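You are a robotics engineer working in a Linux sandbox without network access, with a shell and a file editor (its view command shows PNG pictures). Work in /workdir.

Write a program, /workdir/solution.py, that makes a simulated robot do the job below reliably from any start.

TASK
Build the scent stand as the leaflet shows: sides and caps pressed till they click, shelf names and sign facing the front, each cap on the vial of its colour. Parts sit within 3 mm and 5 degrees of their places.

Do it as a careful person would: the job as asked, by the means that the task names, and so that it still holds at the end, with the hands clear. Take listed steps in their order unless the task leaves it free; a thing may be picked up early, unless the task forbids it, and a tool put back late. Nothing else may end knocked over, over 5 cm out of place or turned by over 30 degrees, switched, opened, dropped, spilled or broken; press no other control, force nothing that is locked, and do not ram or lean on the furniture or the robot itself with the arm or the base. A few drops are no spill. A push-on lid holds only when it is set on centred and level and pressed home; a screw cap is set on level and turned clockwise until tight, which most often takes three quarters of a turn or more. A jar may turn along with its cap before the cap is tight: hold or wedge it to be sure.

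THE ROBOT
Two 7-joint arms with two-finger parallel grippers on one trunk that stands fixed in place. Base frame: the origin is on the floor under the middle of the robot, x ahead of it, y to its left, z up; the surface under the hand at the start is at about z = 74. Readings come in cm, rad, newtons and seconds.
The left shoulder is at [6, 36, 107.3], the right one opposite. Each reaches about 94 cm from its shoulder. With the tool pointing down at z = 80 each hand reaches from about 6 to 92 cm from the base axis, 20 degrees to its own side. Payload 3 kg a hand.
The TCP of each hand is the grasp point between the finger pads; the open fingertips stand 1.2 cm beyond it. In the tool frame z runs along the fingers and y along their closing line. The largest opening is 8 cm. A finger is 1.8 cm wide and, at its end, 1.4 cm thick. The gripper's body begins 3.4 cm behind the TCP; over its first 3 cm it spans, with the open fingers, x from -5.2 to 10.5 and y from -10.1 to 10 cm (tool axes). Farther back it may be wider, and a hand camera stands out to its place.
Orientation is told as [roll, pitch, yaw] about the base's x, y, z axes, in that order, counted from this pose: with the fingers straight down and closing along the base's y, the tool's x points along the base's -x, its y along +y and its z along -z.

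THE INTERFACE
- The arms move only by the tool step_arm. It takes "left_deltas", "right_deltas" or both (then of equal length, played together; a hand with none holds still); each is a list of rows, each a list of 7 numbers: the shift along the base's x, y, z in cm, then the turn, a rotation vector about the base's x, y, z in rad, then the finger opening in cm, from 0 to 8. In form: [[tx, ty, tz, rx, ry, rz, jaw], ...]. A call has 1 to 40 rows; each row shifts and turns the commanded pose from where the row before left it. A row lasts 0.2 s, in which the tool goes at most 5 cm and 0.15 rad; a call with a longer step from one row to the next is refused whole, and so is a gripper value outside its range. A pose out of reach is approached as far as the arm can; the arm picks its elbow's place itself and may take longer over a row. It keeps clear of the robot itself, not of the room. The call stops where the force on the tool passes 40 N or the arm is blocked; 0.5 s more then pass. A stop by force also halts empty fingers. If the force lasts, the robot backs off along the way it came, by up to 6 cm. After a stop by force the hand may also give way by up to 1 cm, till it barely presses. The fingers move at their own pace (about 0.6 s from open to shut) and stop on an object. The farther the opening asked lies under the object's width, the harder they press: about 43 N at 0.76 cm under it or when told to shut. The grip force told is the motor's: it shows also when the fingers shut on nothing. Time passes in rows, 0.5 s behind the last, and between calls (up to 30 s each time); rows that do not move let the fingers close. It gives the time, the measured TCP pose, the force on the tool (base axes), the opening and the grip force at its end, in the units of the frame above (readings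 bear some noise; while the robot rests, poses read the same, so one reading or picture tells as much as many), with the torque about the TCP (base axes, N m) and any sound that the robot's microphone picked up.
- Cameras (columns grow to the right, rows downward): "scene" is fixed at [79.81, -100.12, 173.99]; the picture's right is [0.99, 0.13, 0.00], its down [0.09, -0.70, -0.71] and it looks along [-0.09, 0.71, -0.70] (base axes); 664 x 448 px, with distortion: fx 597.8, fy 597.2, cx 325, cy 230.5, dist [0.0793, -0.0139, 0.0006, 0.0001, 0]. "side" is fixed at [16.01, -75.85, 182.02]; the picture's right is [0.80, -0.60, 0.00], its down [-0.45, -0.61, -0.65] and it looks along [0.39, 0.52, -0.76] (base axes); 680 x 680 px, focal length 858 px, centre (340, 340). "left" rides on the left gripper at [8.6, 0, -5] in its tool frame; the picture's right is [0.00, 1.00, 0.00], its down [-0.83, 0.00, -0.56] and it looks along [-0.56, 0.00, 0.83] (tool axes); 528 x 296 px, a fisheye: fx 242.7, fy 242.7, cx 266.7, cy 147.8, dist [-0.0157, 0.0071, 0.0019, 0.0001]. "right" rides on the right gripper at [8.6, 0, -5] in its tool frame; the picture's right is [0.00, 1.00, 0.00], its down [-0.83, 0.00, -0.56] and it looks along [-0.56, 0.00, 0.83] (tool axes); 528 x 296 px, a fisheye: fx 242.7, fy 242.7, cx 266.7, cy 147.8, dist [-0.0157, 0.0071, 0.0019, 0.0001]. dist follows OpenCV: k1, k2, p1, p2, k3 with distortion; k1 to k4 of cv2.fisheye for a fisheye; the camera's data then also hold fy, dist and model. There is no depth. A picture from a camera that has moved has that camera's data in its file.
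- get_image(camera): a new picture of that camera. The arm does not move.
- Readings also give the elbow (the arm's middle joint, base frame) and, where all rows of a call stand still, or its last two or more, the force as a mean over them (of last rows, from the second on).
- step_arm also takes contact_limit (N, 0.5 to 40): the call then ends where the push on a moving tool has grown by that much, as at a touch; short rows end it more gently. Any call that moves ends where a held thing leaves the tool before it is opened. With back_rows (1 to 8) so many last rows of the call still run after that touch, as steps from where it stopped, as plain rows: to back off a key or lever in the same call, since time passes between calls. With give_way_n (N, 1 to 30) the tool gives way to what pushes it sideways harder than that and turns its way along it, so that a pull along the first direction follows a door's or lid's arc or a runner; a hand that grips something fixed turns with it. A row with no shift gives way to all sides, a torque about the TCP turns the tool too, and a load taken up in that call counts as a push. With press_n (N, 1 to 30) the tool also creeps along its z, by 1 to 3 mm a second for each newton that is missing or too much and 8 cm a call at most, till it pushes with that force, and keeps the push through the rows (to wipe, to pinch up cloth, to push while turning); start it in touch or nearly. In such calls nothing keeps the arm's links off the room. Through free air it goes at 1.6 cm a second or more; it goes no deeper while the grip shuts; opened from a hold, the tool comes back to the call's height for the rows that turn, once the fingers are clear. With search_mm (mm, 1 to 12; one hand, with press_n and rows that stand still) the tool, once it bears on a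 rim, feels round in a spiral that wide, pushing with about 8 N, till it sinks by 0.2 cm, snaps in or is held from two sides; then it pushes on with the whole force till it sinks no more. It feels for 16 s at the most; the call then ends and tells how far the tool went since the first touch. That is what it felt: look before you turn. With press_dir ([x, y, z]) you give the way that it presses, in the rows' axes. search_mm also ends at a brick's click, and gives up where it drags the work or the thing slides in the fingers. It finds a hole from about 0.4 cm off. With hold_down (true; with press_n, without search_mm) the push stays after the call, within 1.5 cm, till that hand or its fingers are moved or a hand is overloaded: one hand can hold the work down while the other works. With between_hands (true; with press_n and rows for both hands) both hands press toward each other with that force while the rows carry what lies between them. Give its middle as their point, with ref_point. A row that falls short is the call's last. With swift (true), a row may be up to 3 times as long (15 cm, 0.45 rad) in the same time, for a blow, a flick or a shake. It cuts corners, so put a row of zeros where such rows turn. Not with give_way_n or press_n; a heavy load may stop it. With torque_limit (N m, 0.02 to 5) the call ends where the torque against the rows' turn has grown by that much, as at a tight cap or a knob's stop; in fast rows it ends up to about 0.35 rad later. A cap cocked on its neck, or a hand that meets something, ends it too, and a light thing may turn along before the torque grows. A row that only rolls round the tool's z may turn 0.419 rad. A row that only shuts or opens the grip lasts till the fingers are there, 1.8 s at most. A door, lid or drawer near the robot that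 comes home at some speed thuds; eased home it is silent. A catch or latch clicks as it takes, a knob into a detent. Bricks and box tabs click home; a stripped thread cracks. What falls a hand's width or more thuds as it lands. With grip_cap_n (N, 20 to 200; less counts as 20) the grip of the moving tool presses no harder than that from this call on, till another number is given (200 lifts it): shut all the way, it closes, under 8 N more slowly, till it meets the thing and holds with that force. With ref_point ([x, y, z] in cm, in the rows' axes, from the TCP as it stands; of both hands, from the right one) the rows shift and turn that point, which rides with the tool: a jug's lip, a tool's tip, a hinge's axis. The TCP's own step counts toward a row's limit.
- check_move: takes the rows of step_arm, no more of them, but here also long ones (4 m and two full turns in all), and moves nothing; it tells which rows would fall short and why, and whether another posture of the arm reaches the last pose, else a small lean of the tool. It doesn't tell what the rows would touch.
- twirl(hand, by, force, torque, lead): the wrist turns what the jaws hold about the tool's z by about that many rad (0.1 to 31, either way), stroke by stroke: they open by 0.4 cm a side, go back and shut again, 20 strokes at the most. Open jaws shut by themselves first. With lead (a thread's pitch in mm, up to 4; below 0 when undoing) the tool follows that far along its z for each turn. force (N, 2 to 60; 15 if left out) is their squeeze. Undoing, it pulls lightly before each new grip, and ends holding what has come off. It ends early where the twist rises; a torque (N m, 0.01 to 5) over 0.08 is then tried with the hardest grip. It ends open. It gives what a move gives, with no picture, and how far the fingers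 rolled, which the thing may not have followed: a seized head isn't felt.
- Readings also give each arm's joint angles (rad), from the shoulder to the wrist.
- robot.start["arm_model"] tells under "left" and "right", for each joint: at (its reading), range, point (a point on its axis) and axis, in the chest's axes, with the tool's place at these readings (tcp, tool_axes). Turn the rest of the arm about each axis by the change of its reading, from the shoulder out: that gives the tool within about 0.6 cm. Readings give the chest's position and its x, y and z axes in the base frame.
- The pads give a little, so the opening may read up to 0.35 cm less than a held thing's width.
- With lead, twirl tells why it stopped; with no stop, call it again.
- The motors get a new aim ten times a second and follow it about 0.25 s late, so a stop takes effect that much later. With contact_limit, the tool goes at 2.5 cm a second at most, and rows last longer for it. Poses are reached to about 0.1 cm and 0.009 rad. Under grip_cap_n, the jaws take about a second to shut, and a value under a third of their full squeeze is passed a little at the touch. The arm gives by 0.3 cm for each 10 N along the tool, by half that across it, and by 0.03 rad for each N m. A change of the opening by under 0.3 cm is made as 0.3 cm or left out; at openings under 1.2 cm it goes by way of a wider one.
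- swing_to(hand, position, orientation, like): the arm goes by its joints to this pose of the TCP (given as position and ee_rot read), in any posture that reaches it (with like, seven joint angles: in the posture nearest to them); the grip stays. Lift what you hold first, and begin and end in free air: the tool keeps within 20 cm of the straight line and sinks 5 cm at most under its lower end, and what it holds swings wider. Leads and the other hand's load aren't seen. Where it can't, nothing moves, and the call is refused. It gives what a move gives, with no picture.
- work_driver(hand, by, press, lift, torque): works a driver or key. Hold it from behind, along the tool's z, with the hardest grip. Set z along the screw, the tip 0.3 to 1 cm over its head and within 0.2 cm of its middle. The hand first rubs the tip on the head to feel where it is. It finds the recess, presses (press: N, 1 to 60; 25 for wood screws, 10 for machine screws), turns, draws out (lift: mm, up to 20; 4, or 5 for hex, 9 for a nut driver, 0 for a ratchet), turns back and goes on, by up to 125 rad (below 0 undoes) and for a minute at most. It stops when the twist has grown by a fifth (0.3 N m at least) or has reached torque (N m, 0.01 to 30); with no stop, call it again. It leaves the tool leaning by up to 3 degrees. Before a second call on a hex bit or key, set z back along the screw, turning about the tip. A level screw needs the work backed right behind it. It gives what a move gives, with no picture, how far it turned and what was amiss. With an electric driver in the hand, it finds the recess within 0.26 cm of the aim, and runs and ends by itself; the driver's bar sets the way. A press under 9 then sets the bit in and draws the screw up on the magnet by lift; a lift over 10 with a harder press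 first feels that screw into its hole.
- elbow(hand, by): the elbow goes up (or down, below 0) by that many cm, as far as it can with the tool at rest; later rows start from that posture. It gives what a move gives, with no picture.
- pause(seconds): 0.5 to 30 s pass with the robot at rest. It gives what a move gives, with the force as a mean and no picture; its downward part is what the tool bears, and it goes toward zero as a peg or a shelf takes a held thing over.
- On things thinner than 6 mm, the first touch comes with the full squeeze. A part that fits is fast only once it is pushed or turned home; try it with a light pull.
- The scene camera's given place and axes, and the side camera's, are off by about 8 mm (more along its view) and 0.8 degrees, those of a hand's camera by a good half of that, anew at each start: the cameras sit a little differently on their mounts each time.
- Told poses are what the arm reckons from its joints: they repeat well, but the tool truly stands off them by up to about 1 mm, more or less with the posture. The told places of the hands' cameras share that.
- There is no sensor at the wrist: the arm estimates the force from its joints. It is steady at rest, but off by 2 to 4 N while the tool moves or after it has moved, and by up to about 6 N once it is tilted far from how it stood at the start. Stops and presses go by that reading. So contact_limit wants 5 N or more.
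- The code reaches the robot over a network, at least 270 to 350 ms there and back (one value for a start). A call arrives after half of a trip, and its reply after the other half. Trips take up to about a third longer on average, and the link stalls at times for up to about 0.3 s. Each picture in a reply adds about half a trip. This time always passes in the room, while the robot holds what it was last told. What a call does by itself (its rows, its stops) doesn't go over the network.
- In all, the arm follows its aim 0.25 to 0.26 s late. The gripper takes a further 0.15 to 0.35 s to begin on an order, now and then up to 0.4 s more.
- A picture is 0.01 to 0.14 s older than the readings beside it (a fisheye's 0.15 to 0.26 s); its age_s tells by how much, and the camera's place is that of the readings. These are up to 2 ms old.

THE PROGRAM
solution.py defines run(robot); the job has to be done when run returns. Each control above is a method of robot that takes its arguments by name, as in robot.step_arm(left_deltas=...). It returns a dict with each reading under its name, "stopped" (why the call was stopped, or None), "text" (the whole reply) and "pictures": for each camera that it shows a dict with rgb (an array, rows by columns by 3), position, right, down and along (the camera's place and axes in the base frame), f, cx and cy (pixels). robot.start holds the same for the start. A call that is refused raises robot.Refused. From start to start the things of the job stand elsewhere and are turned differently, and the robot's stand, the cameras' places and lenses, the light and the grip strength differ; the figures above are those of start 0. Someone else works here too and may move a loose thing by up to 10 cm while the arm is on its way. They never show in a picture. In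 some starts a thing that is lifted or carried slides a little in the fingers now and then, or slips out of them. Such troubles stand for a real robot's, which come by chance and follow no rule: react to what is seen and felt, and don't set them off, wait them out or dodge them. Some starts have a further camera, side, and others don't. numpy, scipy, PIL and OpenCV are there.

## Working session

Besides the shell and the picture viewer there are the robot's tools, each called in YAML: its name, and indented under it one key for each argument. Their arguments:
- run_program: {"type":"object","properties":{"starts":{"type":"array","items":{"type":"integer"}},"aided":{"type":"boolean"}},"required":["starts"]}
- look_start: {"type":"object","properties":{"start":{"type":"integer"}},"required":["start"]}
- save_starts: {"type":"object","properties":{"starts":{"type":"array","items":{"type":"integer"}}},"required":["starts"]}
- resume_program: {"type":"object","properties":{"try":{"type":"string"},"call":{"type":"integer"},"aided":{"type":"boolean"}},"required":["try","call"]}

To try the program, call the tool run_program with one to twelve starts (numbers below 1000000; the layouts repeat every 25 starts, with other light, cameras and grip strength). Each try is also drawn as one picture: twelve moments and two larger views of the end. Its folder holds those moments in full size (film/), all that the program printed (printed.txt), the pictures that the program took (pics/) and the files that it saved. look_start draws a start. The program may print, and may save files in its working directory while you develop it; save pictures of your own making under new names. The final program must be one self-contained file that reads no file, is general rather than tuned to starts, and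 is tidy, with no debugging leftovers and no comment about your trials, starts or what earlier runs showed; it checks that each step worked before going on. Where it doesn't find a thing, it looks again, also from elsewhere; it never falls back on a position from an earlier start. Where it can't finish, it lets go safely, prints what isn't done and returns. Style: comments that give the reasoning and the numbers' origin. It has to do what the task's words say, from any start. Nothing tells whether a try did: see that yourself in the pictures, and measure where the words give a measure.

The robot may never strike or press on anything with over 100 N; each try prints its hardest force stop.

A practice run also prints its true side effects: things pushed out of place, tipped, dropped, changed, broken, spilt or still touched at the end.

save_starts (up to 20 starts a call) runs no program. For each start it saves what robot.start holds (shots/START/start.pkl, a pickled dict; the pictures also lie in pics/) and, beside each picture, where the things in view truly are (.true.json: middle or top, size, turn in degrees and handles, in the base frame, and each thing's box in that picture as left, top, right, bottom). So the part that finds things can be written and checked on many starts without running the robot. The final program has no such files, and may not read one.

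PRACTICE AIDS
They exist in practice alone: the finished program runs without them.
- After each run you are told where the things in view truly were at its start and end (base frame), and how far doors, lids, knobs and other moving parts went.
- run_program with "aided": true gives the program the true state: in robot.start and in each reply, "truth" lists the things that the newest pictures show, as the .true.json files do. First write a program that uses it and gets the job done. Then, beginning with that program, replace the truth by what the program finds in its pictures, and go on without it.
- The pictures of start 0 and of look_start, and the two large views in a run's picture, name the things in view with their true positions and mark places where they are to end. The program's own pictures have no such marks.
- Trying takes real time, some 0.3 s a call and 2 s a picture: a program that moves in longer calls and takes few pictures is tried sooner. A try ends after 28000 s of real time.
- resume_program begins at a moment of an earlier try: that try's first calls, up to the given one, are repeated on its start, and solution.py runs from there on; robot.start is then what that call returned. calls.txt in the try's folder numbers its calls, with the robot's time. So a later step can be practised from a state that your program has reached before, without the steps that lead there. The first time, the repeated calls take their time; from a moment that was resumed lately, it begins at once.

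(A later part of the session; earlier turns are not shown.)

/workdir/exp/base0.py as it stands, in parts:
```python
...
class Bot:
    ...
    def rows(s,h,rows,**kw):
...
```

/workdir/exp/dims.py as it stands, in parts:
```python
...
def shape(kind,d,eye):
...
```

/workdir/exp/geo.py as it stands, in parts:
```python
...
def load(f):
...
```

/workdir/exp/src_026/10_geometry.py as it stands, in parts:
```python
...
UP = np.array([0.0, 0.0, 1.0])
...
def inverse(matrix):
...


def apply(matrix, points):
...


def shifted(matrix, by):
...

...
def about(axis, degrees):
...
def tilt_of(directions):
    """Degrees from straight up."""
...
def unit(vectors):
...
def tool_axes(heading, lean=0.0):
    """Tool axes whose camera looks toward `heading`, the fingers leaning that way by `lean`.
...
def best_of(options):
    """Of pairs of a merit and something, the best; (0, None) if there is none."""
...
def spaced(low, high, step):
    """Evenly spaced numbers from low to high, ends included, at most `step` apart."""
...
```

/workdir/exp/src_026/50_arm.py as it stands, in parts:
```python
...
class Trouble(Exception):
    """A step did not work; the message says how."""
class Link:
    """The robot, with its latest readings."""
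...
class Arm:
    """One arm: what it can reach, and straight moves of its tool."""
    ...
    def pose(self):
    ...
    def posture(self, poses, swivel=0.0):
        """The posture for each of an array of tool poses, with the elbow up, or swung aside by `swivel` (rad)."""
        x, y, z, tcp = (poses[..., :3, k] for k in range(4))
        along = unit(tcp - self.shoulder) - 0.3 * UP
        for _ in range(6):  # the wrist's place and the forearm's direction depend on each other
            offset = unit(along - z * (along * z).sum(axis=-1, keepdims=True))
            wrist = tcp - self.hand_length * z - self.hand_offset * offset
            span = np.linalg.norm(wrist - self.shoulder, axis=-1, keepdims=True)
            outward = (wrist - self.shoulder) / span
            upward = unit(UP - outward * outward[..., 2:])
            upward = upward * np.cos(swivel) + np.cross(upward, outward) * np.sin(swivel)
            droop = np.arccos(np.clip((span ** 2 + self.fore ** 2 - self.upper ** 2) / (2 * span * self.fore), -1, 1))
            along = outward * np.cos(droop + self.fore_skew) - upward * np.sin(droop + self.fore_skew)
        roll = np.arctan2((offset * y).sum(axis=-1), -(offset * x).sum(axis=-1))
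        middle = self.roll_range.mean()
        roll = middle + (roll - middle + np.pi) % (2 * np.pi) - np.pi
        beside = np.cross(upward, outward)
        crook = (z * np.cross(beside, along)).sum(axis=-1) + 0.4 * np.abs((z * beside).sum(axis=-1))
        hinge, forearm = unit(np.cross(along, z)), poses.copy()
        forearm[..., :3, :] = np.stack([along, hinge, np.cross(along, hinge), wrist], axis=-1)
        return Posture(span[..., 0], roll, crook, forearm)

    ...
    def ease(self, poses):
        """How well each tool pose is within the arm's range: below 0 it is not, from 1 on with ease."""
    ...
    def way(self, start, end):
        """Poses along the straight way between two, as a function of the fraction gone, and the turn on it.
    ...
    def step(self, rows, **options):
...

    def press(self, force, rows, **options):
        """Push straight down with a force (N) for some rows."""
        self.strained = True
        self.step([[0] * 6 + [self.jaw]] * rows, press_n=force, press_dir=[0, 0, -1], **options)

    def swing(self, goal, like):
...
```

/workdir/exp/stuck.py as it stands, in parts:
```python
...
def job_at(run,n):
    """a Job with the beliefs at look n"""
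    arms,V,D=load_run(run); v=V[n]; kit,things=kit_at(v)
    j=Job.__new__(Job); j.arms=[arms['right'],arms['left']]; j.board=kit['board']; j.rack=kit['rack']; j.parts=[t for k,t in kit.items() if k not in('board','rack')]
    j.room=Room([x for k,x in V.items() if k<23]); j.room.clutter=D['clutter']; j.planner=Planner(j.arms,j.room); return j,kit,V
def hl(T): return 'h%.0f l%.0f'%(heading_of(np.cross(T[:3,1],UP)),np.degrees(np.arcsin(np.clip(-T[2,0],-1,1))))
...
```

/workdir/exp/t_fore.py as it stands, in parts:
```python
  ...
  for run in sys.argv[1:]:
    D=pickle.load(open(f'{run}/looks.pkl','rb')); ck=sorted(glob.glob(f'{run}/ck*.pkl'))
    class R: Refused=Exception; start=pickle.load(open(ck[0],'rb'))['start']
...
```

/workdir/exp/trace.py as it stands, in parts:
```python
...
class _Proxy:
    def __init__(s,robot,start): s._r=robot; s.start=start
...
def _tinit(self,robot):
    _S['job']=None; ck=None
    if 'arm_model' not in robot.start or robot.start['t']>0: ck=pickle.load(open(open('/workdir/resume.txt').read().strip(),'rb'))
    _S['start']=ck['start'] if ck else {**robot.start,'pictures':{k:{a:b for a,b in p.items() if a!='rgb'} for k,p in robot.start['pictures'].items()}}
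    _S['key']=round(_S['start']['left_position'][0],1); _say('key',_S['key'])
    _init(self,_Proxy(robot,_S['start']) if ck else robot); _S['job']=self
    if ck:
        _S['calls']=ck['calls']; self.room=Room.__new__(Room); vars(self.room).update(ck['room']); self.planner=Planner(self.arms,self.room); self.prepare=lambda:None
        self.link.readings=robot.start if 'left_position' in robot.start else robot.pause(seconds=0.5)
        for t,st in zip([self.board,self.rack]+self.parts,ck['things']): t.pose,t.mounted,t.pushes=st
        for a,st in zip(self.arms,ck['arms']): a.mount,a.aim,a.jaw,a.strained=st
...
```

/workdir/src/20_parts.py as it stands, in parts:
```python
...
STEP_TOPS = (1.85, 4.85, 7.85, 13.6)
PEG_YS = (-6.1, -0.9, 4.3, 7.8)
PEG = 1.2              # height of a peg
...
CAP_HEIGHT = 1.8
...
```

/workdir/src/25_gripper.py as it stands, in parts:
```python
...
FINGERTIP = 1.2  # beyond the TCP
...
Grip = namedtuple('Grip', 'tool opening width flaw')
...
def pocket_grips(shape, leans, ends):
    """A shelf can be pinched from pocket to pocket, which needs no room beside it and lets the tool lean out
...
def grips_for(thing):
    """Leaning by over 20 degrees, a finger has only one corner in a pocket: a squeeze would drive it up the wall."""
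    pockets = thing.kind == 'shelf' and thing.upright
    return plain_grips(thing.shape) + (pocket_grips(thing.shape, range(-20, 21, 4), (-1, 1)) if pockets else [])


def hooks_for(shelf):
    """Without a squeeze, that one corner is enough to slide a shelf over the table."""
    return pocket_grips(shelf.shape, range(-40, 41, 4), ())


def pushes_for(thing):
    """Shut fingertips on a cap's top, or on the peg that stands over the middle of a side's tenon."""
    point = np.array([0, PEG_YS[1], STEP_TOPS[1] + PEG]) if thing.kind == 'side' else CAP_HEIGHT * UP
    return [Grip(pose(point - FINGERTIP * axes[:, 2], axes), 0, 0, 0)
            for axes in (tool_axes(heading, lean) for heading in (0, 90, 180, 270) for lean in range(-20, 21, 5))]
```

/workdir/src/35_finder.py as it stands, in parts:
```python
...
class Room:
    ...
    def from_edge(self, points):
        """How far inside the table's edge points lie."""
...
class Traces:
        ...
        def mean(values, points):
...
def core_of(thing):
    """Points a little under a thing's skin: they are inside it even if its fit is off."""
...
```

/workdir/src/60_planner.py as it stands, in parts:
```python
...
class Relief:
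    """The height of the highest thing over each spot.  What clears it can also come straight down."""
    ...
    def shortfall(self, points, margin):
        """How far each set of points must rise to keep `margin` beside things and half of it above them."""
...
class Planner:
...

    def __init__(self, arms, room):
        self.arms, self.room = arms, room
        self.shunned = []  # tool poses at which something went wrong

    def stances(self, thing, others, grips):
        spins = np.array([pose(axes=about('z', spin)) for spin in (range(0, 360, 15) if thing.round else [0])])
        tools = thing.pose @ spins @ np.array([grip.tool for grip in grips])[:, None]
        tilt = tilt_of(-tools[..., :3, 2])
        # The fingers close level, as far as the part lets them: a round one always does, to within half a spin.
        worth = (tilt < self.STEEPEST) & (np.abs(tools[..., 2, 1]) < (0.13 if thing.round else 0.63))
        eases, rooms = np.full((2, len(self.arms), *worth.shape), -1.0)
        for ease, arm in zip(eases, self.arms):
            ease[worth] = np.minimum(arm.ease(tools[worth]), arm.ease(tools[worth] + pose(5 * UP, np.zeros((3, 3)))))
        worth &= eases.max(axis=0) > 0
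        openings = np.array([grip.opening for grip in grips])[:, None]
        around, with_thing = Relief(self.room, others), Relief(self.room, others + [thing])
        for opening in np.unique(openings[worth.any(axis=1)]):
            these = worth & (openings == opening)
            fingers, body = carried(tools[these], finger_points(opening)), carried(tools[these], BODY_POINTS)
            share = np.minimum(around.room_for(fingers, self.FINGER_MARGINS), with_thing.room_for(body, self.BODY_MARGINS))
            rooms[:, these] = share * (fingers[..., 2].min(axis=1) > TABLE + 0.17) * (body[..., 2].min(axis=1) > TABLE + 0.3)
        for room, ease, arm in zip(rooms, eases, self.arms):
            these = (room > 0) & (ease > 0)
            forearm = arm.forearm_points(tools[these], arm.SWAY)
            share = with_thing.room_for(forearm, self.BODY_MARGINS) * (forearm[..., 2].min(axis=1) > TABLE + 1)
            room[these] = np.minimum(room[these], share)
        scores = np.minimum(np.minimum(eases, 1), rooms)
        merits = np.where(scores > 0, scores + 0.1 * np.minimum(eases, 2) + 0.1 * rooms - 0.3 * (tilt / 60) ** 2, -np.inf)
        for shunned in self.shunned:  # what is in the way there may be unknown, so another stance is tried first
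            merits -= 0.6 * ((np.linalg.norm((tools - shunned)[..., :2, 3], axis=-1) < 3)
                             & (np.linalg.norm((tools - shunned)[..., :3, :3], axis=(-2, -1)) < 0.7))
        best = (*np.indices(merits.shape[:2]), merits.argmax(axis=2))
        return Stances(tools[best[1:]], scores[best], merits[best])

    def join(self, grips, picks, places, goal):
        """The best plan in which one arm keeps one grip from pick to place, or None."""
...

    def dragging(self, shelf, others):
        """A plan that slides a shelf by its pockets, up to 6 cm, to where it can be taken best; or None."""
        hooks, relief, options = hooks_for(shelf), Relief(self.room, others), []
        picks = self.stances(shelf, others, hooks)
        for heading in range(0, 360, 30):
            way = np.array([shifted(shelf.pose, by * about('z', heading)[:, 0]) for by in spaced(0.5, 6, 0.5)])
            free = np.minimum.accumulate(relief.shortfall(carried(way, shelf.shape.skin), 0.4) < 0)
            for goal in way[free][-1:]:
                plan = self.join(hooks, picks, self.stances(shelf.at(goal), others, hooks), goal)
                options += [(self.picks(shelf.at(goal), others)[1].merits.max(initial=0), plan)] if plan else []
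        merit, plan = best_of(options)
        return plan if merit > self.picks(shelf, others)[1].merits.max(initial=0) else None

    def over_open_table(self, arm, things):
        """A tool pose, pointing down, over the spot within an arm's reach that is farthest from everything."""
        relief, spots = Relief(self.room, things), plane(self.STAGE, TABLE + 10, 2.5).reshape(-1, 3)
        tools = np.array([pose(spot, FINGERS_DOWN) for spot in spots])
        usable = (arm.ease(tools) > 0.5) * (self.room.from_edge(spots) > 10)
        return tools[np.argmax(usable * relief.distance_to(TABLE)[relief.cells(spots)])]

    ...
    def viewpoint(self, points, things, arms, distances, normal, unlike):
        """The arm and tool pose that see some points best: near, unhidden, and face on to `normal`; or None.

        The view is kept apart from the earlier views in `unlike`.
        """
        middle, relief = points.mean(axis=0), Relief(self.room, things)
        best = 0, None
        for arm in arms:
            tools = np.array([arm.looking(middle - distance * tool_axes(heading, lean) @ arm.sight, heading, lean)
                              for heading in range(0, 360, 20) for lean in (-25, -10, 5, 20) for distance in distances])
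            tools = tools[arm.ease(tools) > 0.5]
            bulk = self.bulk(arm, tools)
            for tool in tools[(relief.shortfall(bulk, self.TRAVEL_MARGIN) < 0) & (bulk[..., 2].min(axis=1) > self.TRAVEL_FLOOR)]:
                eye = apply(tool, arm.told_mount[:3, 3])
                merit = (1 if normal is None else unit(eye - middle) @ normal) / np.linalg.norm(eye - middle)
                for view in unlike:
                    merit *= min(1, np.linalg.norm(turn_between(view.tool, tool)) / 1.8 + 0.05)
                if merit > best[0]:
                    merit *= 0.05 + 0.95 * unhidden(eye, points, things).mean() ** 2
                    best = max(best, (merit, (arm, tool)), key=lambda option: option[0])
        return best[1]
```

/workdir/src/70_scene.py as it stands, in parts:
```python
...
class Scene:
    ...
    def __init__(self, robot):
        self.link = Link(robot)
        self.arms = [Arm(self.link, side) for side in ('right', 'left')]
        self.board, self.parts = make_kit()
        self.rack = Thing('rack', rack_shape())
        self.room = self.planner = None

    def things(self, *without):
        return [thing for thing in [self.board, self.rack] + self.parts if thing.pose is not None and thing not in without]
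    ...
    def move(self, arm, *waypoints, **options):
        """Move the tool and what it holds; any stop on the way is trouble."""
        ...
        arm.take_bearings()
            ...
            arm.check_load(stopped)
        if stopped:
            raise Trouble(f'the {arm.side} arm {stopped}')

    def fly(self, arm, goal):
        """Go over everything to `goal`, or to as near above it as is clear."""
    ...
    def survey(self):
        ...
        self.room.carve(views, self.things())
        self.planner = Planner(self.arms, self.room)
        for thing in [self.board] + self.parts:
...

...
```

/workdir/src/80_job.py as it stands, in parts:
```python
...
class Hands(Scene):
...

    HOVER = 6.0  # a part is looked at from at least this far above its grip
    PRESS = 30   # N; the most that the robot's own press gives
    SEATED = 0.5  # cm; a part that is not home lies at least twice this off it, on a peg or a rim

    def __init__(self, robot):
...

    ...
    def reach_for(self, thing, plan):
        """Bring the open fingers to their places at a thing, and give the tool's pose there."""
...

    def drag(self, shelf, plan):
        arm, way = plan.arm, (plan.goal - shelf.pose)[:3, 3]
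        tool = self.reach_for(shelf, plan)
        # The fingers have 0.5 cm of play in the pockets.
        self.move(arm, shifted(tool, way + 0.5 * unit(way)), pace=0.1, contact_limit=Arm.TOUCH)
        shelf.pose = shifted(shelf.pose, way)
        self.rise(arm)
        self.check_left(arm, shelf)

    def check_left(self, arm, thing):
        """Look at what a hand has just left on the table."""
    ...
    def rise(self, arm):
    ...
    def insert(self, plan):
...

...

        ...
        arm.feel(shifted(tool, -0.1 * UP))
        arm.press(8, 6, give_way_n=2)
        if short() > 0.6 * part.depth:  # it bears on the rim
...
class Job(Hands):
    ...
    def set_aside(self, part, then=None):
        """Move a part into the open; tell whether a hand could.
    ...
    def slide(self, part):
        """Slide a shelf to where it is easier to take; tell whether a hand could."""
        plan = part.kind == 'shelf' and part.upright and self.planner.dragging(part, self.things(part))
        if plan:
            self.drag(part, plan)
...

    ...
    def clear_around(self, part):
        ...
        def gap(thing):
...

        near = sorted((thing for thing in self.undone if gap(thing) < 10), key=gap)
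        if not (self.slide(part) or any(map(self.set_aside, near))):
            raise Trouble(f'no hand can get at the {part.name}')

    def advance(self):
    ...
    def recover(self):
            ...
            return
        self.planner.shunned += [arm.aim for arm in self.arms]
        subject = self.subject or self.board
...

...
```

View /workdir/v/c1.png

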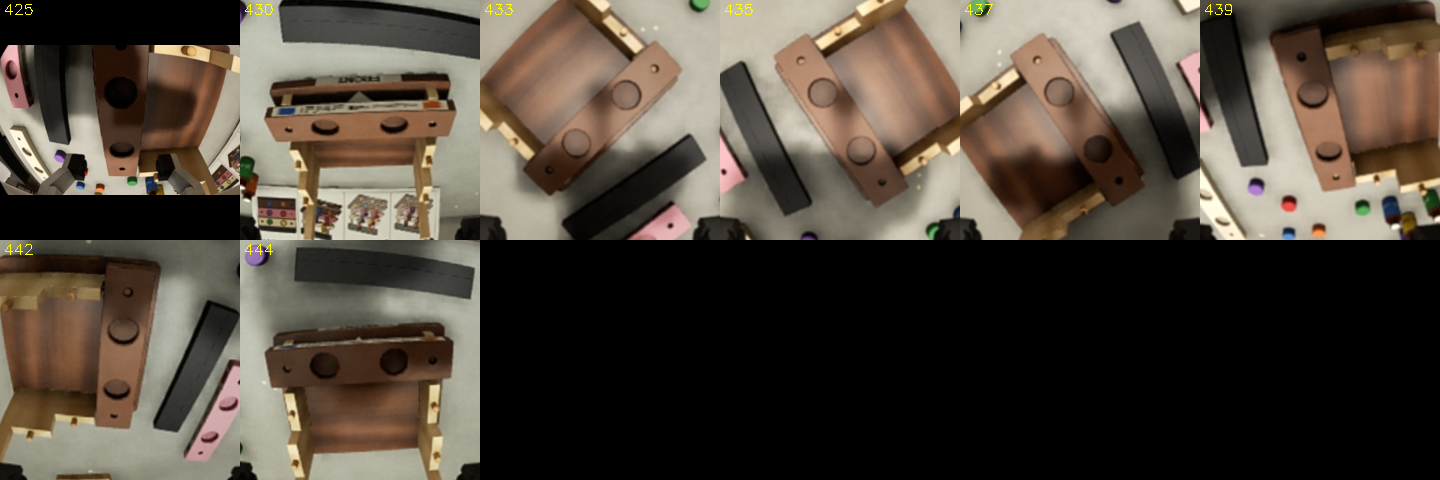

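```bash
cd /workdir && cat src/35_finder.py
```

```text
# ---------------------------------------------------------------------------
# Finding the parts
# ---------------------------------------------------------------------------

class Room:
    """What the pictures show besides the kit: where the table is, and what else stands on it."""

    HEIGHTS = np.arange(1.5, 21, 1.5)  # above the table; higher up the gripper is clear of all

    def __init__(self, views):
        self.grid = plane(AREA, TABLE, 1)
        votes = np.array([self.votes(view, view.plain, self.grid) for view in views]).sum(axis=0)
        patches, _ = ndimage.label(ndimage.binary_opening(votes[0] > 0.55 * votes[1], np.ones((3, 3))))
        largest = patches == np.argmax(np.bincount(patches.ravel())[1:]) + 1
        table = np.zeros(largest.shape, np.uint8)
        cv2.fillConvexPoly(table, cv2.convexHull(np.argwhere(largest)[:, ::-1].astype(np.int32)), 1)
        table = np.maximum.accumulate(table, axis=0)  # things hide its back, which is out of reach
        self.inland = ndimage.distance_transform_edt(np.pad(table, ((1, 0), (0, 0))))[1:]
        self.cells = self.grid[self.inland > 5][:, None] + self.HEIGHTS[:, None] * UP
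        self.counts = np.zeros((2, *self.cells.shape[:2]), int)
        self.clutter = self.grid[..., 2].copy()  # height of what is not of the kit

    @staticmethod
    def votes(view, mask, points):
        pixels = view.project(points)
        seen = view.at(view.usable, pixels) > 0
        return np.array([seen & (view.at(mask, pixels) > 0), seen])

    def from_edge(self, points):
        """How far inside the table's edge points lie."""
        cells = np.clip(np.round(points[..., :2] - AREA[0]).astype(int), 0, np.array(self.inland.shape) - 1)
        return self.inland[cells[..., 0], cells[..., 1]]

    def table_in(self, view):
        """The pixels that look toward the table; beyond its edge are the dark floor and the robot."""
        mask = np.zeros_like(view.usable)
        view.paint(mask, self.grid[self.inland > 1], 1)
        return mask & view.usable

    def carve(self, views, things):
        """Space is empty where the bare table or a part of the kit is seen through it."""
        for view in views:
            kit = cv2.dilate(view.covered(things), np.ones((7, 7)))
            clear = cv2.morphologyEx(kit | view.plain, cv2.MORPH_CLOSE, np.ones((3, 3)))
            self.counts += self.votes(view, cv2.erode(clear, np.ones((5, 5))), self.cells)
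        clear, seen = self.counts
        filled = (seen > 0) & (clear < np.minimum(2, 0.5 * seen))
        filled = np.minimum.accumulate(filled, axis=1)  # nothing floats
        self.clutter[self.inland > 5] = TABLE + (filled * self.HEIGHTS).max(axis=1)


ON_TABLE = (1.0, 1.0, 0.005, 0.0005, 0.0005, 0.1)  # slack of a thing that rests flat
ANY_WAY = (1.0, 1.0, 1.0, 0.2, 0.2, 0.2)


def shaken(shape, poses, shift, swing, random, freedom=np.ones(6)):
    """Poses of a shape, each moved at random about its middle, in the ways that `freedom` allows."""
    steps = random.normal(size=(len(poses), 6)) * np.repeat([shift, swing], 3) * freedom
    middles, poses = carried(poses, [shape.middle])[:, 0], poses.copy()
    poses[:, :3, :3] = Rotation.from_rotvec(steps[:, 3:]).as_matrix() @ poses[:, :3, :3]
    poses[:, :3, 3] = middles + steps[:, :3] - poses[:, :3, :3] @ shape.middle
    return poses


class Traces:
    """For each cell of a space, how much the views show a shape's colour there, and an edge of that colour.

    A point inside a solid has its colour from wherever it is seen, and a point on an edge lies on an edge in
    most pictures.  The colour finds a thing from afar; the edges tell it from a like thing that it lies on.
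    """

    STEP = 0.5
    LEVEL = np.array([1, 1, 0, 0, 0, 1])
    ROUNDS, CHILDREN, GUESSES = 16, 6, 10

    def __init__(self, shape, views, room, others, area, heights):
        self.shape, self.random = shape, np.random.default_rng(0)
        levels = np.arange(min(heights), max(heights), self.STEP) + self.STEP / 2
        self.grid = np.stack([plane(area, z, self.STEP) for z in levels], axis=2)
        total, seen = 0, 0.5
        for view in views:
            tint = np.max([view.likeness(tone) * (1 if tone == shape.tone else 0.5) for tone in set(shape.tones)], axis=0)
            edges = view.edges * (0.3 + 0.7 * cv2.dilate(tint, np.ones((5, 5))))  # deep shade has no colour
            pixels = view.project(self.grid)
            shown = view.at(room.table_in(view), pixels)
            total, seen = total + shown * np.array([view.at(tint, pixels), view.at(edges, pixels)]), seen + shown
        self.tint, self.edges = total / seen * (room.from_edge(self.grid) > 2)
        for other in others:  # their edges are accounted for, and nothing can be inside them
            near = np.linalg.norm(self.grid - other.middle, axis=-1) < other.shape.radius + 1
            distances = other.shape.distance(apply(inverse(other.pose), self.grid[near]))
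            self.edges[near] *= distances > 0.4
            self.tint[near] = np.where(distances < -0.3, -0.5, self.tint[near])
        probes = self.random.uniform(shape.low - 2, shape.high + 2, (20000, 3))
        distances, count = shape.distance(probes), int(40 + 6 * shape.radius)
        self.inside, self.around = probes[distances < 0][:count], probes[(distances > 0.5) & (distances < 1.8)][:count]
        self.rim = self.random.permutation(shape.edge_points)[:count]

    def match(self, poses):
        def mean(values, points):
            cells = (carried(poses, points) - self.grid[0, 0, 0]) / self.STEP
            return ndimage.map_coordinates(values, cells.T, order=1, mode='grid-constant').mean(axis=0)

        return mean(self.tint, self.inside) - 0.8 * mean(self.tint, self.around) + 1.5 * mean(self.edges, self.rim)

    def trials(self, rest, freedom, count):
        """Random poses that each have an edge on a cell with one.  Most fallen things have a face nearly level."""
        poses = np.tile(pose() if rest is None else rest, (count, 1, 1))
        if rest is None:
            poses[:, :3, :3] = self.random.choice(FACES, count)
            poses = shaken(self.shape, poses, 0, 0.25, self.random)
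        poses = shaken(self.shape, poses, 0, 10, self.random, self.LEVEL)
        weights = self.edges.ravel().astype(float) ** 4 + 1e-12
        cells = self.random.choice(self.grid.reshape(-1, 3), count, p=weights / weights.sum())
        anchors = np.einsum('nij,nj->ni', poses[:, :3, :3], self.random.choice(self.rim, count))
        poses[:, :3, 3] += (cells - anchors - poses[:, :3, 3]) * freedom[:3]
        return poses

    def fittest(self, poses, matches, count):
        """The best poses.  No neighbourhood gets more than a fifth, lest the white leaflet take all places."""
        poses = poses[np.argsort(-matches)]
        squares = carried(poses, [self.shape.middle])[:, 0, :2] // (2 + self.shape.radius / 2) @ (1, 1000)
        chosen = np.concatenate([np.flatnonzero(squares == square)[:count // 5] for square in np.unique(squares)])
        return poses[np.sort(chosen)[:count]]

    def guesses(self, rest):
        """The best few distinct poses: moved level from `rest`, or if that is None, lying in any way.

        Ever fewer trials climb by ever smaller random steps.  Six unknowns need more of them than three.
        """
        freedom, climbers, rivals = (np.ones(6), 3000, 5) if rest is None else (self.LEVEL, 400, 2)
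        poses = self.trials(rest, freedom, 30000)
        matches = self.match(poses)
        for size, count in np.geomspace((1, climbers), (0.1, 150), self.ROUNDS):
            poses, shift = self.fittest(poses, matches, int(count)), size * min(1.2, 0.3 * self.shape.radius)
            brood = np.array([poses] + [shaken(self.shape, poses, shift, 0.25 * size, self.random, freedom)
                                        for _ in range(self.CHILDREN)])
            matches = self.match(brood.reshape(-1, 4, 4)).reshape(len(brood), -1)
            poses, matches = brood[matches.argmax(axis=0), np.arange(len(poses))], matches.max(axis=0)
        kept = []
        for guess in poses[np.argsort(-matches)][:np.sum(matches > max(0.05, 0.3 * matches.max()))]:
            gaps = [self.shape.distance(apply(inverse(other) @ guess, self.inside)) for other in kept]
            if (len(kept) < self.GUESSES and sum(gap.min() < 0 for gap in gaps) < rivals
                    and all(gap.max() > 0.06 * self.shape.radius + 0.3 for gap in gaps)):
                kept.append(guess)
        return kept


def colour_match(thing, views, things):
    """The share of a thing's visible skin that has its colour."""
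    shape = thing.shape
    coloured = shape.tones == shape.tone
    points, normals = apply(thing.pose, shape.skin[coloured]), shape.normals[coloured] @ thing.pose[:3, :3].T
    total, weights = 0, 1e-6
    for view in views:
        toward = view.camera[:3, 3] - points
        facing = (unit(toward) * normals).sum(axis=1)
        shown = facing > 0.3
        shown[shown] = view.shows(points[shown], things)
        # Each point counts by its size in the picture; tops count most, as they have the best light.
        weight = facing / (toward ** 2).sum(axis=1) * (1 + 3 * np.maximum(normals[:, 2], 0))
        total += weight[shown] @ view.at(view.likeness(shape.tone), view.project(points[shown]))
        weights += weight[shown].sum()
    return total / weights


def shown_share(thing, views, things):
    """The largest share of a thing's skin that one of the views shows; a free view shows about half."""
    skin = apply(thing.pose, thing.shape.skin + 0.05 * thing.shape.normals)
    return max(view.shows(skin, things).mean() for view in views)


def neighbours(thing, others):
    return [other for other in others
            if np.linalg.norm(other.middle - thing.middle) < other.shape.radius + thing.shape.radius + 1]


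def core_of(thing):
    """Points a little under a thing's skin: they are inside it even if its fit is off."""
    return apply(thing.pose, thing.shape.skin - 0.35 * thing.shape.normals)


# The shapes have no holes, so these reach some way into each other.
MATES = ({'side', 'rack'}, {'side', 'board'}, {'side', 'shelf'}, {'side', 'sign'}, {'shelf', 'vial'}, {'vial', 'cap'})


def overlap(thing, others):
    """Whether a thing lies inside the table or one of the others."""
    for other in neighbours(thing, others):
        inside = other.shape.distance(apply(inverse(other.pose), core_of(thing))) < -0.2
        if inside.mean() > (0.45 if {thing.kind, other.kind} in MATES else 0.08):
            return True
    return apply(thing.pose, thing.shape.skin)[:, 2].min() < TABLE - 0.4


def beneath(thing, other):
    """Whether some of a thing lies inside another or under it, so that it could not be lifted alone."""
    columns = core_of(thing)[:, None] + np.arange(0, 20, 0.8)[:, None] * UP  # steps finer than the thinnest part
    return other.shape.distance(apply(inverse(other.pose), columns)).min() < -0.1


def steady(thing, others):
    """Whether a thing's middle lies over the points where it touches the table or the others."""
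    skin = apply(thing.pose, thing.shape.skin)
    borne = skin[:, 2] < TABLE + 0.45
    for other in neighbours(thing, others):
        borne |= other.shape.distance(apply(inverse(other.pose), skin)) < 0.5
    footprint = np.float32(skin[borne, :2])
    return borne.any() and cv2.pointPolygonTest(cv2.convexHull(footprint), tuple(skin.mean(axis=0)[:2]), True) > -0.3


def flips(thing, axes='xyz'):
    """A thing's pose, and that pose turned over about each of its own axes: the outline hardly changes."""
    middle = pose(thing.shape.skin.mean(axis=0))
    axes = [] if thing.kind == 'side' else set(axes) & set('x' if thing.round else 'xyz')
    return [thing.pose] + [thing.pose @ middle @ pose(axes=about(axis, 180)) @ inverse(middle) for axis in sorted(axes)]


def quality(thing, views, others, slack, reaches=(8, 5, 3)):
    """Fit a thing to the views, and tell how well its edges and colour bear its pose out, from 0 to 1."""
    body, things = Body([thing], slack), others + [thing]
    fit(views, [body], things, reaches)
    if overlap(thing, others):
        return 0
    return body.support * body.samples / (body.samples + 8) * np.sqrt(colour_match(thing, views, things))


def search(thing, views, room, others, area, rest):
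    """Where a thing may be, if it stands as in `rest` but for a level move: pairs of a quality and a pose."""
    traces = Traces(thing.shape, views, room, others, area, apply(rest, thing.shape.skin)[:, 2])
    return [(quality(trial, views, others, ON_TABLE), trial.pose) for trial in map(thing.at, traces.guesses(rest))]


def search_fallen(thing, views, room, others, area, hints):
    """The same for a thing that may lie in any way.  The poses in `hints` are tried too."""
    def rated(guesses):
        # Six unknowns fit anything a little better than three.  What looks unsteady may lean on something unknown.
        return [(quality(trial, views, others, ANY_WAY) * (0.9 if steady(trial, others) else 0.45), trial.pose)
                for trial in map(thing.at, guesses)]

    turns = [np.eye(3), about('x', -90)] + [about('y', 90), about('y', -90)] * (thing.kind == 'side')
    finds = [find for axes in turns for find in search(thing, views, room, others, area, resting(thing.shape, axes))]
    traces = Traces(thing.shape, views, room, others, area, (TABLE, TABLE + 20))
    finds += rated(traces.guesses(None) + hints)
    for _ in range(2):  # the best find may be the wrong way up, or have caught the next edge over
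        found, where = best_of(finds)
        if found:
            finds += rated(flips(thing.at(where))[1:] + list(shaken(thing.shape, np.array([where] * 8), 0.6, 0.05, traces.random)))
    return finds


def mark_evidence(thing, views, things):
    """Above 0 if a thing's mark is where its pose puts it, below 0 if that face is blank; a good view counts 1."""
    normal, ink, blank, colour = thing.shape.mark
    evidence = 0
    for view in views:
        toward = view.camera[:3, 3] - apply(thing.pose, ink.mean(axis=0))
        sharpness = unit(toward) @ thing.pose[:3, :3] @ normal * view.focal[0] / np.linalg.norm(toward)  # px/cm
        patches = [apply(thing.pose, points) for points in (ink, blank)]
        shown = [view.shows(points, things) for points in patches]
        if sharpness > 2 and min(part.mean() for part in shown) > 0.6:
            image = cv2.blur(view.logs @ np.float32(colour), (2, 2))
            inked, plain = (np.median(view.at(image, view.project(points[part]))) for points, part in zip(patches, shown))
            # A blank face gives up to 0.1, a mark from 0.27 on.
            evidence += np.clip((inked - plain - 0.18) / 0.12, -1, 1) * min(sharpness / 4.5, 1.3) ** 2
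    return evidence


HELD_SLACK = (0.04, 0.03, 0.5, 0.01, 0.03, 0.015)  # flat pads let a thing slide down, and swing about the closing line


def held_pose(thing, view, others):
    """Where a thing truly is in the fingers that see it, and the share of its edges that bear this out.

    It may have slid between the pads, so the fit starts from many such slides.  The pose that it had
    is preferred a little, and kept unless the fit moves the thing by more than its own error.
    """
    trials = []
    level = unit(np.cross(view.tool[:3, 1], UP - 0.01 * view.tool[:3, 2]))
    frame = pose(view.tool[:3, 3], np.c_[level, view.tool[:3, 1], np.cross(level, view.tool[:3, 1])])
    swings = (0,) if thing.kind == 'cap' else (0, -0.1, 0.1, -0.2, 0.2)  # a cap is held by its middle
    for drop, swing in itertools.product((0, 0.4, 0.8, 1.2, 1.8), swings):
        trial = thing.at(frame @ twist([0, 0, -drop, 0, swing, 0]) @ inverse(frame) @ thing.pose)
        body = Body([trial], HELD_SLACK, frame)
        fit([view], [body], others + [trial], (9, 5, 3))
        gone = np.linalg.norm(apply(trial.pose, thing.shape.skin) - apply(thing.pose, thing.shape.skin), axis=1).mean()
        merit = (body.support + body.weakest) / 2 * body.samples / (body.samples + 5) - 0.25 * np.sqrt(gone)
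        trials.append((merit, (trial.pose if gone > 0.3 else thing.pose, body.support)))
    return best_of(trials)[1]
```

```bash
cd /workdir && cp -r src exp/src_028 && cat exp/t_prep.py && python - <<'E'
from exp.sub import *
sub('50_arm.py','''        along = unit(tcp - self.shoulder) - 0.3 * UP
        for _ in range(6):  # the wrist's place and the forearm's direction depend on each other
''','''        along, crooks = unit(tcp - self.shoulder) - 0.3 * UP, []
        for _ in range(6):  # the wrist's place and the forearm's direction depend on each other
''')
sub('50_arm.py','''            along = outward * np.cos(droop + self.fore_skew) - upward * np.sin(droop + self.fore_skew)
''','''            along = outward * np.cos(droop + self.fore_skew) - upward * np.sin(droop + self.fore_skew)
            beside = np.cross(upward, outward)
            crooks.append((z * np.cross(beside, along)).sum(axis=-1) + 0.4 * np.abs((z * beside).sum(axis=-1)))
        crook = np.minimum(*crooks[-2:])  # near a straight wrist the two never settle, but flip to and fro
''')
sub('50_arm.py','''        beside = np.cross(upward, outward)
        crook = (z * np.cross(beside, along)).sum(axis=-1) + 0.4 * np.abs((z * beside).sum(axis=-1))
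        hinge''','''        hinge''')
E
python -m exp.t_way
```

```text
"""replays the planning of a whole job on the real survey of a run"""
from exp.runs import *
def job_of(run):
    arms,V,D=load_run(run); sv=[v for n,v in V.items() if n<23]; near=[v for n,v in V.items() if 23<=n<=36]
    first=V[min(n for n in V if n>36)]; kit,things=kit_at(first); room=Room(sv); room.carve(sv,things); room.carve(near,things)
    j=Job.__new__(Job); j.arms=[arms['right'],arms['left']]; j.board=kit['board']; j.rack=kit['rack']; j.parts=list(kit.values())[2:]; j.room=room; j.planner=Planner(j.arms,room); j.subject=None
    return j
def lean(T): return np.degrees(np.arcsin(np.clip(-T[2,0],-1,1)))
def n(t): return t.name[:2]+t.kind[:3]
if __name__=='__main__':
  for run in sys.argv[1:]:
    j=job_of(run); out=[]; t0=time.time()
    def take(t,p): j.cur=t
    def set_down(p): out.append('%s aside %.2f l%.0f f%.1f'%(n(j.cur),p.score,lean(p.pick),p.grip.flaw)); j.cur.pose=p.goal
    def drag(t,p): out.append('DRAG %s %s %.2f l%.0f'%(n(t),(p.goal-t.pose)[:2,3].round(1),p.score,lean(p.pick))); t.pose=p.goal
    def insert(p):
        if p.score<.5: out.append('%s %.2f'%(n(j.cur),p.score))
        j.cur.pose=j.cur.home; j.cur.mounted=True
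    j.take,j.set_down,j.drag,j.insert=take,set_down,drag,insert; j.hand_over=lambda p:(out.append('HANDOVER'),insert(p))
    try:
        for t in j.parts: j.make_room(t)
        out.append('//')
        for k in range(40):
            if j.undone: j.advance()
    except Trouble as e: out.append('TROUBLE %s'%e)
    print(run[:3]+'/'+run.split('start')[1],*out,'left %d'%len(j.undone) if j.undone else '','%.0fs'%(time.time()-t0),sep=' | ',flush=True)
[-2.0761714  3.6485086] 0.21181050249196418 8.797189345384579 20.700415
82.4 0.6229627539483926 [0.55 0.51 0.48 0.45 0.43 0.43 0.94 2.87 3.17] [ 0.95  0.89  0.79  0.65  0.48  0.29  0.1  -0.09 -0.24]
88.4 0.6229627539483926 [0.55 0.51 0.47 0.44 0.4  0.37 0.37 1.35 3.23] [ 0.95  0.9   0.81  0.69  0.54  0.37  0.19  0.05 -0.13]
93 0.6229627539483926 [0.55 0.51 0.47 0.43 0.39 0.34 0.29 0.48 3.58] [ 0.95  0.9   0.83  0.72  0.59  0.43  0.27  0.1  -0.04]
98 0.6229627539483926 [ 0.55  0.51  0.47  0.42  0.38  0.32  0.25  0.15 -0.76] [0.95 0.91 0.84 0.75 0.64 0.5  0.35 0.2  0.11]
```

```bash
cd /workdir && cat > exp/t_way.py <<'E'
from exp.runs import *
import inspect
run='runs/028_start80'
ck=sorted(glob.glob(f'{run}/ck*.pkl'))
class R: Refused=Exception; start=pickle.load(open(ck[0],'rb'))['start']
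link=Link(R); arm=Arm(link,'left')
src=open('src/50_arm.py').read().replace('in range(6):  # the wrist','in range(40):  # the wrist')
ns=dict(globals()); exec(src,ns); arm2=ns['Arm'](ns['Link'](R),'left')
r=np.random.default_rng(0); N=40000
T=np.array([pose((r.uniform(25,95),r.uniform(-40,60),r.uniform(75,115)),tool_axes(r.uniform(0,360),r.uniform(-56,56))) for _ in range(N)])
e=arm.ease(T); e2=arm2.ease(T); p=arm.posture(T); p2=arm2.posture(T)
ok=e>0; print(ok.sum(), (ok&(e2<-.1)).sum(), (ok&(e2<0)).sum(), np.percentile(np.abs(p.roll-p2.roll)[ok],[50,99,99.9,100]), np.percentile(np.linalg.norm((p.forearm-p2.forearm)[:,:3,3],axis=1)[ok],[50,99,99.9,100]))
bad=np.flatnonzero(ok&(np.abs(p.roll-p2.roll)>.3))
for k in bad[:10]: print(T[k,:3,3].round(),T[k,:3,2].round(2),e[k].round(2),e2[k].round(2),p.roll[k].round(2),p2.roll[k].round(2),p.crook[k].round(2),p2.crook[k].round(2))
# ways between feasible poses: how often is the spin chosen inconsistent with a route that points down on the way
ok=np.flatnonzero(e>.2); n=0; wrong=0
for k in ok[:1500]:
    at,ang=arm.way(arm.parking,T[k]); tools=np.array([at(f) for f in np.linspace(0,1,41)]); ee=arm.ease(tools); P=arm.posture(tools)
    n+=ee.min()<-.1; wrong+= (ee.min()>-.1) and np.abs(np.diff(P.roll)).max()>1
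print(n,wrong)
E
python -m exp.t_way
```

```text
18533 2 9 [2.89943314e-05 3.43722724e-02 8.93802475e-02 1.46892886e-01] [2.55068623e-04 3.02364504e-01 7.86033070e-01 1.29108304e+00]
9 0
```

```bash
cd /workdir && python - <<'E'
from exp.sub import *
# shunning
sub('60_planner.py','''        merits = np.where(scores > 0, scores + 0.1 * np.minimum(eases, 2) + 0.1 * rooms - 0.3 * (tilt / 60) ** 2, -np.inf)
        for shunned in self.shunned:  # what is in the way there may be unknown, so another stance is tried first
            merits -= 0.6 * ((np.linalg.norm((tools - shunned)[..., :2, 3], axis=-1) < 3)
                             & (np.linalg.norm((tools - shunned)[..., :3, :3], axis=(-2, -1)) < 0.7))
''','''        merits = np.where(scores > 0, scores + 0.1 * np.minimum(eases, 2) + 0.1 * rooms - 0.3 * (tilt / 60) ** 2, -np.inf)
        merits -= 0.6 * self.mishaps(tools)  # what is in the way there may be unknown, so another stance is tried first
''')
sub('60_planner.py','''    def stances(self, thing, others, grips):
''','''    def mishaps(self, tools):
        """For each tool pose, how often something went wrong within 3 cm and 30 degrees of it, at any height."""
        return sum(((np.linalg.norm((tools - shunned)[..., :2, 3], axis=-1) < 3)
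                    & (np.linalg.norm((tools - shunned)[..., :3, :3], axis=(-2, -1)) < 0.7) for shunned in self.shunned), 0)

    def stances(self, thing, others, grips):
''')
sub('60_planner.py','''            tools = tools[arm.ease(tools) > 0.5]
''','''            tools = tools[(arm.ease(tools) > 0.5) & (self.mishaps(tools) < 2)]
''')
sub('70_scene.py','''        if stopped:
            raise Trouble(f'the {arm.side} arm {stopped}')
''','''        if stopped:
            self.shunned.append(waypoints[-1])
            raise Trouble(f'the {arm.side} arm {stopped}')
''')
sub('70_scene.py','''        self.room = self.planner = None
''','''        self.room = self.planner = None
        self.shunned = []  # tool poses at which, or on the way to which, something went wrong
''')
sub('70_scene.py','Planner(self.arms, self.room)','Planner(self.arms, self.room, self.shunned)')
sub('60_planner.py','''    def __init__(self, arms, room):
        self.arms, self.room = arms, room
        self.shunned = []  # tool poses at which something went wrong
''','''    def __init__(self, arms, room, shunned):
        self.arms, self.room, self.shunned = arms, room, shunned
''')
sub('80_job.py','self.planner.shunned += [arm.aim for arm in self.arms]','self.shunned += [arm.aim for arm in self.arms]')

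# pocket grips for a shelf that leans
sub('25_gripper.py','''    pockets = thing.kind == 'shelf' and thing.upright
''','''    pockets = thing.kind == 'shelf' and tilt_of(thing.pose[:3, 2]) < 40  # it may lean on something
''')
E
sed -i 's/Planner(self.arms,self.room)/Planner(self.arms,self.room,self.shunned)/' exp/trace.py
sed -i 's/Planner(j.arms,j.room)/Planner(j.arms,j.room,[])/; s/Planner(j.arms,room)/Planner(j.arms,room,[])/' exp/*.py
grep -n "Planner(" exp/*.py | cut -c1-60; python -m exp.stuck 028_start81 276 "pink shelf"; python -m exp.stuck 028_start83 482 "sign"
```

```text
exp/ck.py:6:    j.room=Room.__new__(Room); vars(j.room).upda
exp/stuck.py:6:    j.room=Room([x for k,x in V.items() if k<
exp/t_far.py:9:    G=pocket_grips(t.shape); P=Planner(A,room
exp/t_plan.py:6:    arms=fake_arms(s); kit=true_kit(s); P=Pl
exp/t_plan2.py:6:arms=fake_arms(s); kit=true_kit(s); P=Plann
exp/t_plan3.py:7:    arms=fake_arms(s); kit=true_kit(s); P=P
exp/t_prep.py:6:    j=Job.__new__(Job); j.arms=[arms['right'
exp/trace.py:121:        _S['calls']=ck['calls']; self.room=
pink shelf [72.1  7.5 75.7] [[-0.23, -0.9, 0.37], [0.97, -0.21, 0.09], [-0.0, 0.38, 0.93]] 5
   right 0.57 h13 l-2 [-8.1  0.3  2.4] [74.3 -0.4 77.2]
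   left 0.55 h13 l-18 [-0.   0.1  2.2] [72.6  7.6 76.9]
   left 0.40 h13 l-14 [-0.   0.1  2.3] [72.5  7.6 77. ]
   left 0.16 h13 l-6 [-8.1  0.2  2.4] [74.4 -0.4 77.2]
   left 0.12 h13 l-22 [0.  0.  2.2] [72.6  7.6 76.9]
  as it lies left 0.55 h13 l-18 > h-167 l4 grip[-0.   0.1  2.2] goal[ 35. -20.  74.]
  best left 0.55 h13 l-18 > h180 l4 grip[-0.   0.1  2.2] goal[ 32. -20.  74.] set_down
  aside left 0.55 h13 l-18 > h180 l4 grip[-0.   0.1  2.2] goal[ 32. -20.  74.] [0. 0. 1.]
  1s
sign [52.5  0.1 74.9] [[-0.08, -0.0, -1.0], [-1.0, 0.0, 0.08], [0.0, 1.0, -0.0]] 0
  as it lies None
  best None set_down
  0s
```

```bash
cd /workdir && python - <<'E'
from exp.sub import *
sub('25_gripper.py','''def pushes_for(thing):
    """Shut fingertips on a cap's top, or on the peg that stands over the middle of a side's tenon."""
    point = np.array([0, PEG_YS[1], STEP_TOPS[1] + PEG]) if thing.kind == 'side' else CAP_HEIGHT * UP
    return [Grip(pose(point - FINGERTIP * axes[:, 2], axes), 0, 0, 0)
            for axes in (tool_axes(heading, lean) for heading in (0, 90, 180, 270) for lean in range(-20, 21, 5))]
''','''def touches(frame, point, headings, leans):
    """Ways to put the shut fingertips on a point of a part; they are laid out in `frame`, which has z up."""
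    return [Grip(frame @ pose(point - FINGERTIP * axes[:, 2], axes), 0, 0, 0)
            for axes in itertools.starmap(tool_axes, itertools.product(headings, leans))]


def pushes_for(thing):
    """Shut fingertips on a cap's top, or on the peg that stands over the middle of a side's tenon."""
    point = np.array([0, PEG_YS[1], STEP_TOPS[1] + PEG]) if thing.kind == 'side' else CAP_HEIGHT * UP
    return touches(pose(), point, range(0, 360, 90), range(-20, 21, 5))


def drags_for(thing):
    """Ways to slide a part over the table.  Without a squeeze, one corner of each finger in a shelf's pockets
    is enough; anything else follows the fingertips that bear on it, as they have more friction than the table."""
    if thing.kind == 'shelf' and thing.upright:
        return pocket_grips(thing.shape, range(-40, 41, 4), ())
    skin = apply(thing.pose, thing.shape.skin)
    middle = skin.mean(axis=0)
    top = skin[np.linalg.norm((skin - middle)[:, :2], axis=1) < 1.6, 2].max(initial=middle[2])  # the fingertips span 3.2 cm
    return touches(inverse(thing.pose), np.r_[middle[:2], top + 0.5], range(0, 360, 15), range(-20, 21, 10))
''')
sub('25_gripper.py','''def hooks_for(shelf):
    """Without a squeeze, that one corner is enough to slide a shelf over the table."""
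    return pocket_grips(shelf.shape, range(-40, 41, 4), ())


''','')
a=open('src/60_planner.py').read(); i=a.index('    def dragging('); k=a.index('    def over_open_table(')
a=a[:i]+'''    def dragging(self, thing, others):
        """A plan that slides a thing, by up to 9 cm, to where it can be taken best; or None."""
        def access(place):
            return self.picks(thing.at(place), others)[1].merits.max(initial=0)

        drags, relief, options = drags_for(thing), Relief(self.room, others), []
        picks = self.stances(thing, others, drags)
        points, margin = apply(thing.pose, thing.shape.skin), 0.4
        if relief.shortfall(points, margin) > 0:  # it touches something already
            points, margin = core_of(thing), 0
        for heading in range(0, 360, 30):
            shifts = spaced(0.5, 9, 0.5)[:, None] * about('z', heading)[:, 0]
            way = points + shifts[:, None]
            free = np.minimum.accumulate((relief.shortfall(way, margin) < 0) & (self.room.from_edge(way).min(axis=1) > 2))
            for shift in shifts[free][::-6]:
                goal = shifted(thing.pose, shift)
                plan = self.join(drags, picks, self.stances(thing.at(goal), others, drags), goal)
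                options += [(access(goal) + min(plan.score, 0.5) - 0.5 - 0.01 * np.linalg.norm(shift), plan)] if plan else []
        merit, plan = best_of(options)
        return plan if merit > access(thing.pose) else None

'''+a[k:]
open('src/60_planner.py','w').write(a)

sub('50_arm.py','''    def press(self, force, rows, **options):
        """Push straight down with a force (N) for some rows."""
        self.strained = True
        self.step([[0] * 6 + [self.jaw]] * rows, press_n=force, press_dir=[0, 0, -1], **options)
''','''    def press(self, force, rows, shift=np.zeros(3), **options):
        """Push straight down with a force (N) for some rows, in which the tool may shift."""
        self.strained = True
        self.step([[*(shift / rows), 0, 0, 0, self.jaw]] * rows, press_n=force, press_dir=[0, 0, -1], **options)
''')
sub('80_job.py','''    def drag(self, shelf, plan):
        arm, way = plan.arm, (plan.goal - shelf.pose)[:3, 3]
        tool = self.reach_for(shelf, plan)
        # The fingers have 0.5 cm of play in the pockets.
        self.move(arm, shifted(tool, way + 0.5 * unit(way)), pace=0.1, contact_limit=Arm.TOUCH)
        shelf.pose = shifted(shelf.pose, way)
        self.rise(arm)
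        self.check_left(arm, shelf)
''','''    def drag(self, thing, plan):
        arm, way = plan.arm, (plan.goal - thing.pose)[:3, 3]
        self.reach_for(thing, plan)
        arm.press(self.LIGHT, 5)
        arm.press(self.LIGHT, 20, way)
        thing.pose = shifted(thing.pose, way)
        self.rise(arm)
        self.check_left(arm, thing)
''')
sub('80_job.py','''    HOVER = 6.0  # a part is looked at from at least this far above its grip
    PRESS = 30   # N; the most that the robot's own press gives
''','''    HOVER = 6.0   # a part is looked at from at least this far above its grip
    LIGHT = 8     # N; twice the error of the force estimate
    PRESS = 30    # N; the most that the robot's own press gives
''')
sub('80_job.py','arm.press(8, 6, give_way_n=2)','arm.press(self.LIGHT, 6, give_way_n=2)')
sub('80_job.py','''        """Slide a shelf to where it is easier to take; tell whether a hand could."""
        plan = part.kind == 'shelf' and part.upright and self.planner.dragging(part, self.things(part))
''','''        """Slide a flat part to where it is easier to take; tell whether a hand could."""
        plan = np.ptp(apply(part.pose, part.shape.skin)[:, 2]) < 4 and self.planner.dragging(part, self.things(part))
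''')
sub('80_job.py','''        near = sorted((thing for thing in self.undone if gap(thing) < 10), key=gap)
        if not (self.slide(part) or any(map(self.set_aside, near))):
            raise Trouble(f'no hand can get at the {part.name}')
''','''        near = sorted((thing for thing in self.undone if gap(thing) < 12), key=gap)  # the part itself comes first
        # The first one that frees a grip, once those before it are gone too, is surely in the way.
        freeing = (thing for count, thing in enumerate(near, 1) if self.planner.picks(part, self.things(*near[:count]))[0])
        blocking, touching = next(freeing, None), [thing for thing in near[1:] if gap(thing) < 0.5]
        if not (blocking and self.set_aside(blocking) or self.slide(part) or any(map(self.set_aside, touching))):
            raise Trouble(f'no hand can get at the {part.name}')
''')
E
sed -n '/def staging/,/return best$/p' src/60_planner.py; grep -n "staging(" src/*.py
```

```text
    def staging(self, thing, others, grips, picks, axes=np.eye(3), others_then=None):
        """The best plan to set a thing down on a free spot, resting as in `axes`; or None.

        With `others_then`, it must be able to go home from there among those things.
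        """
        rest = resting(thing.shape, axes)
        if not any(tilt_of(-rest[:3, :3] @ grip.tool[:3, 2]) < self.STEEPEST or thing.round for grip in grips):
            return None
        relief = Relief(self.room, others + (others_then or []) + [thing])
        yaws = [0] if thing.round and rest[2, 2] > 0.9 else range(0, 360, 45)
        spots = np.array([pose(spot, about('z', yaw)) @ rest for spot in plane(self.STAGE, 0, 2.5).reshape(-1, 3) for yaw in yaws])
        feet = carried(spots, thing.shape.skin[::7])
        free, open_air = (relief.distance_to(height)[relief.cells(feet)].min(axis=1) for height in (TABLE, TABLE + 5))
        inland = self.room.from_edge(feet).min(axis=1)
        fits = (free > 2) & (inland > 4)
        # Roomy spots first; then those from which it can't topple off the table, in front of the robot and near its home.
        cost = (np.linalg.norm(spots[:, :2, 3] - (thing.home[:2, 3] + (40, 0)) / 2, axis=1) / 4 - np.minimum(free, 5)
                - np.minimum(open_air, 12) / 2 - np.minimum(inland, 2 * thing.shape.high[2]) / 2)
        onward = others_then and self.homeward(thing, others_then)
        best = None
        for count, spot in enumerate(spots[fits][np.argsort(cost[fits])][:200:3]):
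            legs = [self.join(grips, picks, self.stances(thing.at(spot), others, grips), spot)]
            legs += [onward(spot)] if onward and legs[0] else []
            if all(legs) and (best is None or min(leg.score for leg in legs) > best.score):
                best = legs[0]._replace(score=min(leg.score for leg in legs))
            if best and best.score > 0.75 - 0.02 * count:  # the longer the search, the less is asked
                break
        return best
src/60_planner.py:138:    def staging(self, thing, others, grips, picks, axes=np.eye(3), others_then=None):
src/80_job.py:124:            plan = self.planner.staging(thing, others, *self.planner.holding(arm), axes, others_then)
src/80_job.py:252:        plan = self.planner.staging(part, others, *picks, others_then=then or others)
src/80_job.py:254:            plan = plan or self.planner.staging(part, others, *picks, axes)
src/80_job.py:286:        detour = self.planner.staging(part, others, *picks, others_then=others)
```

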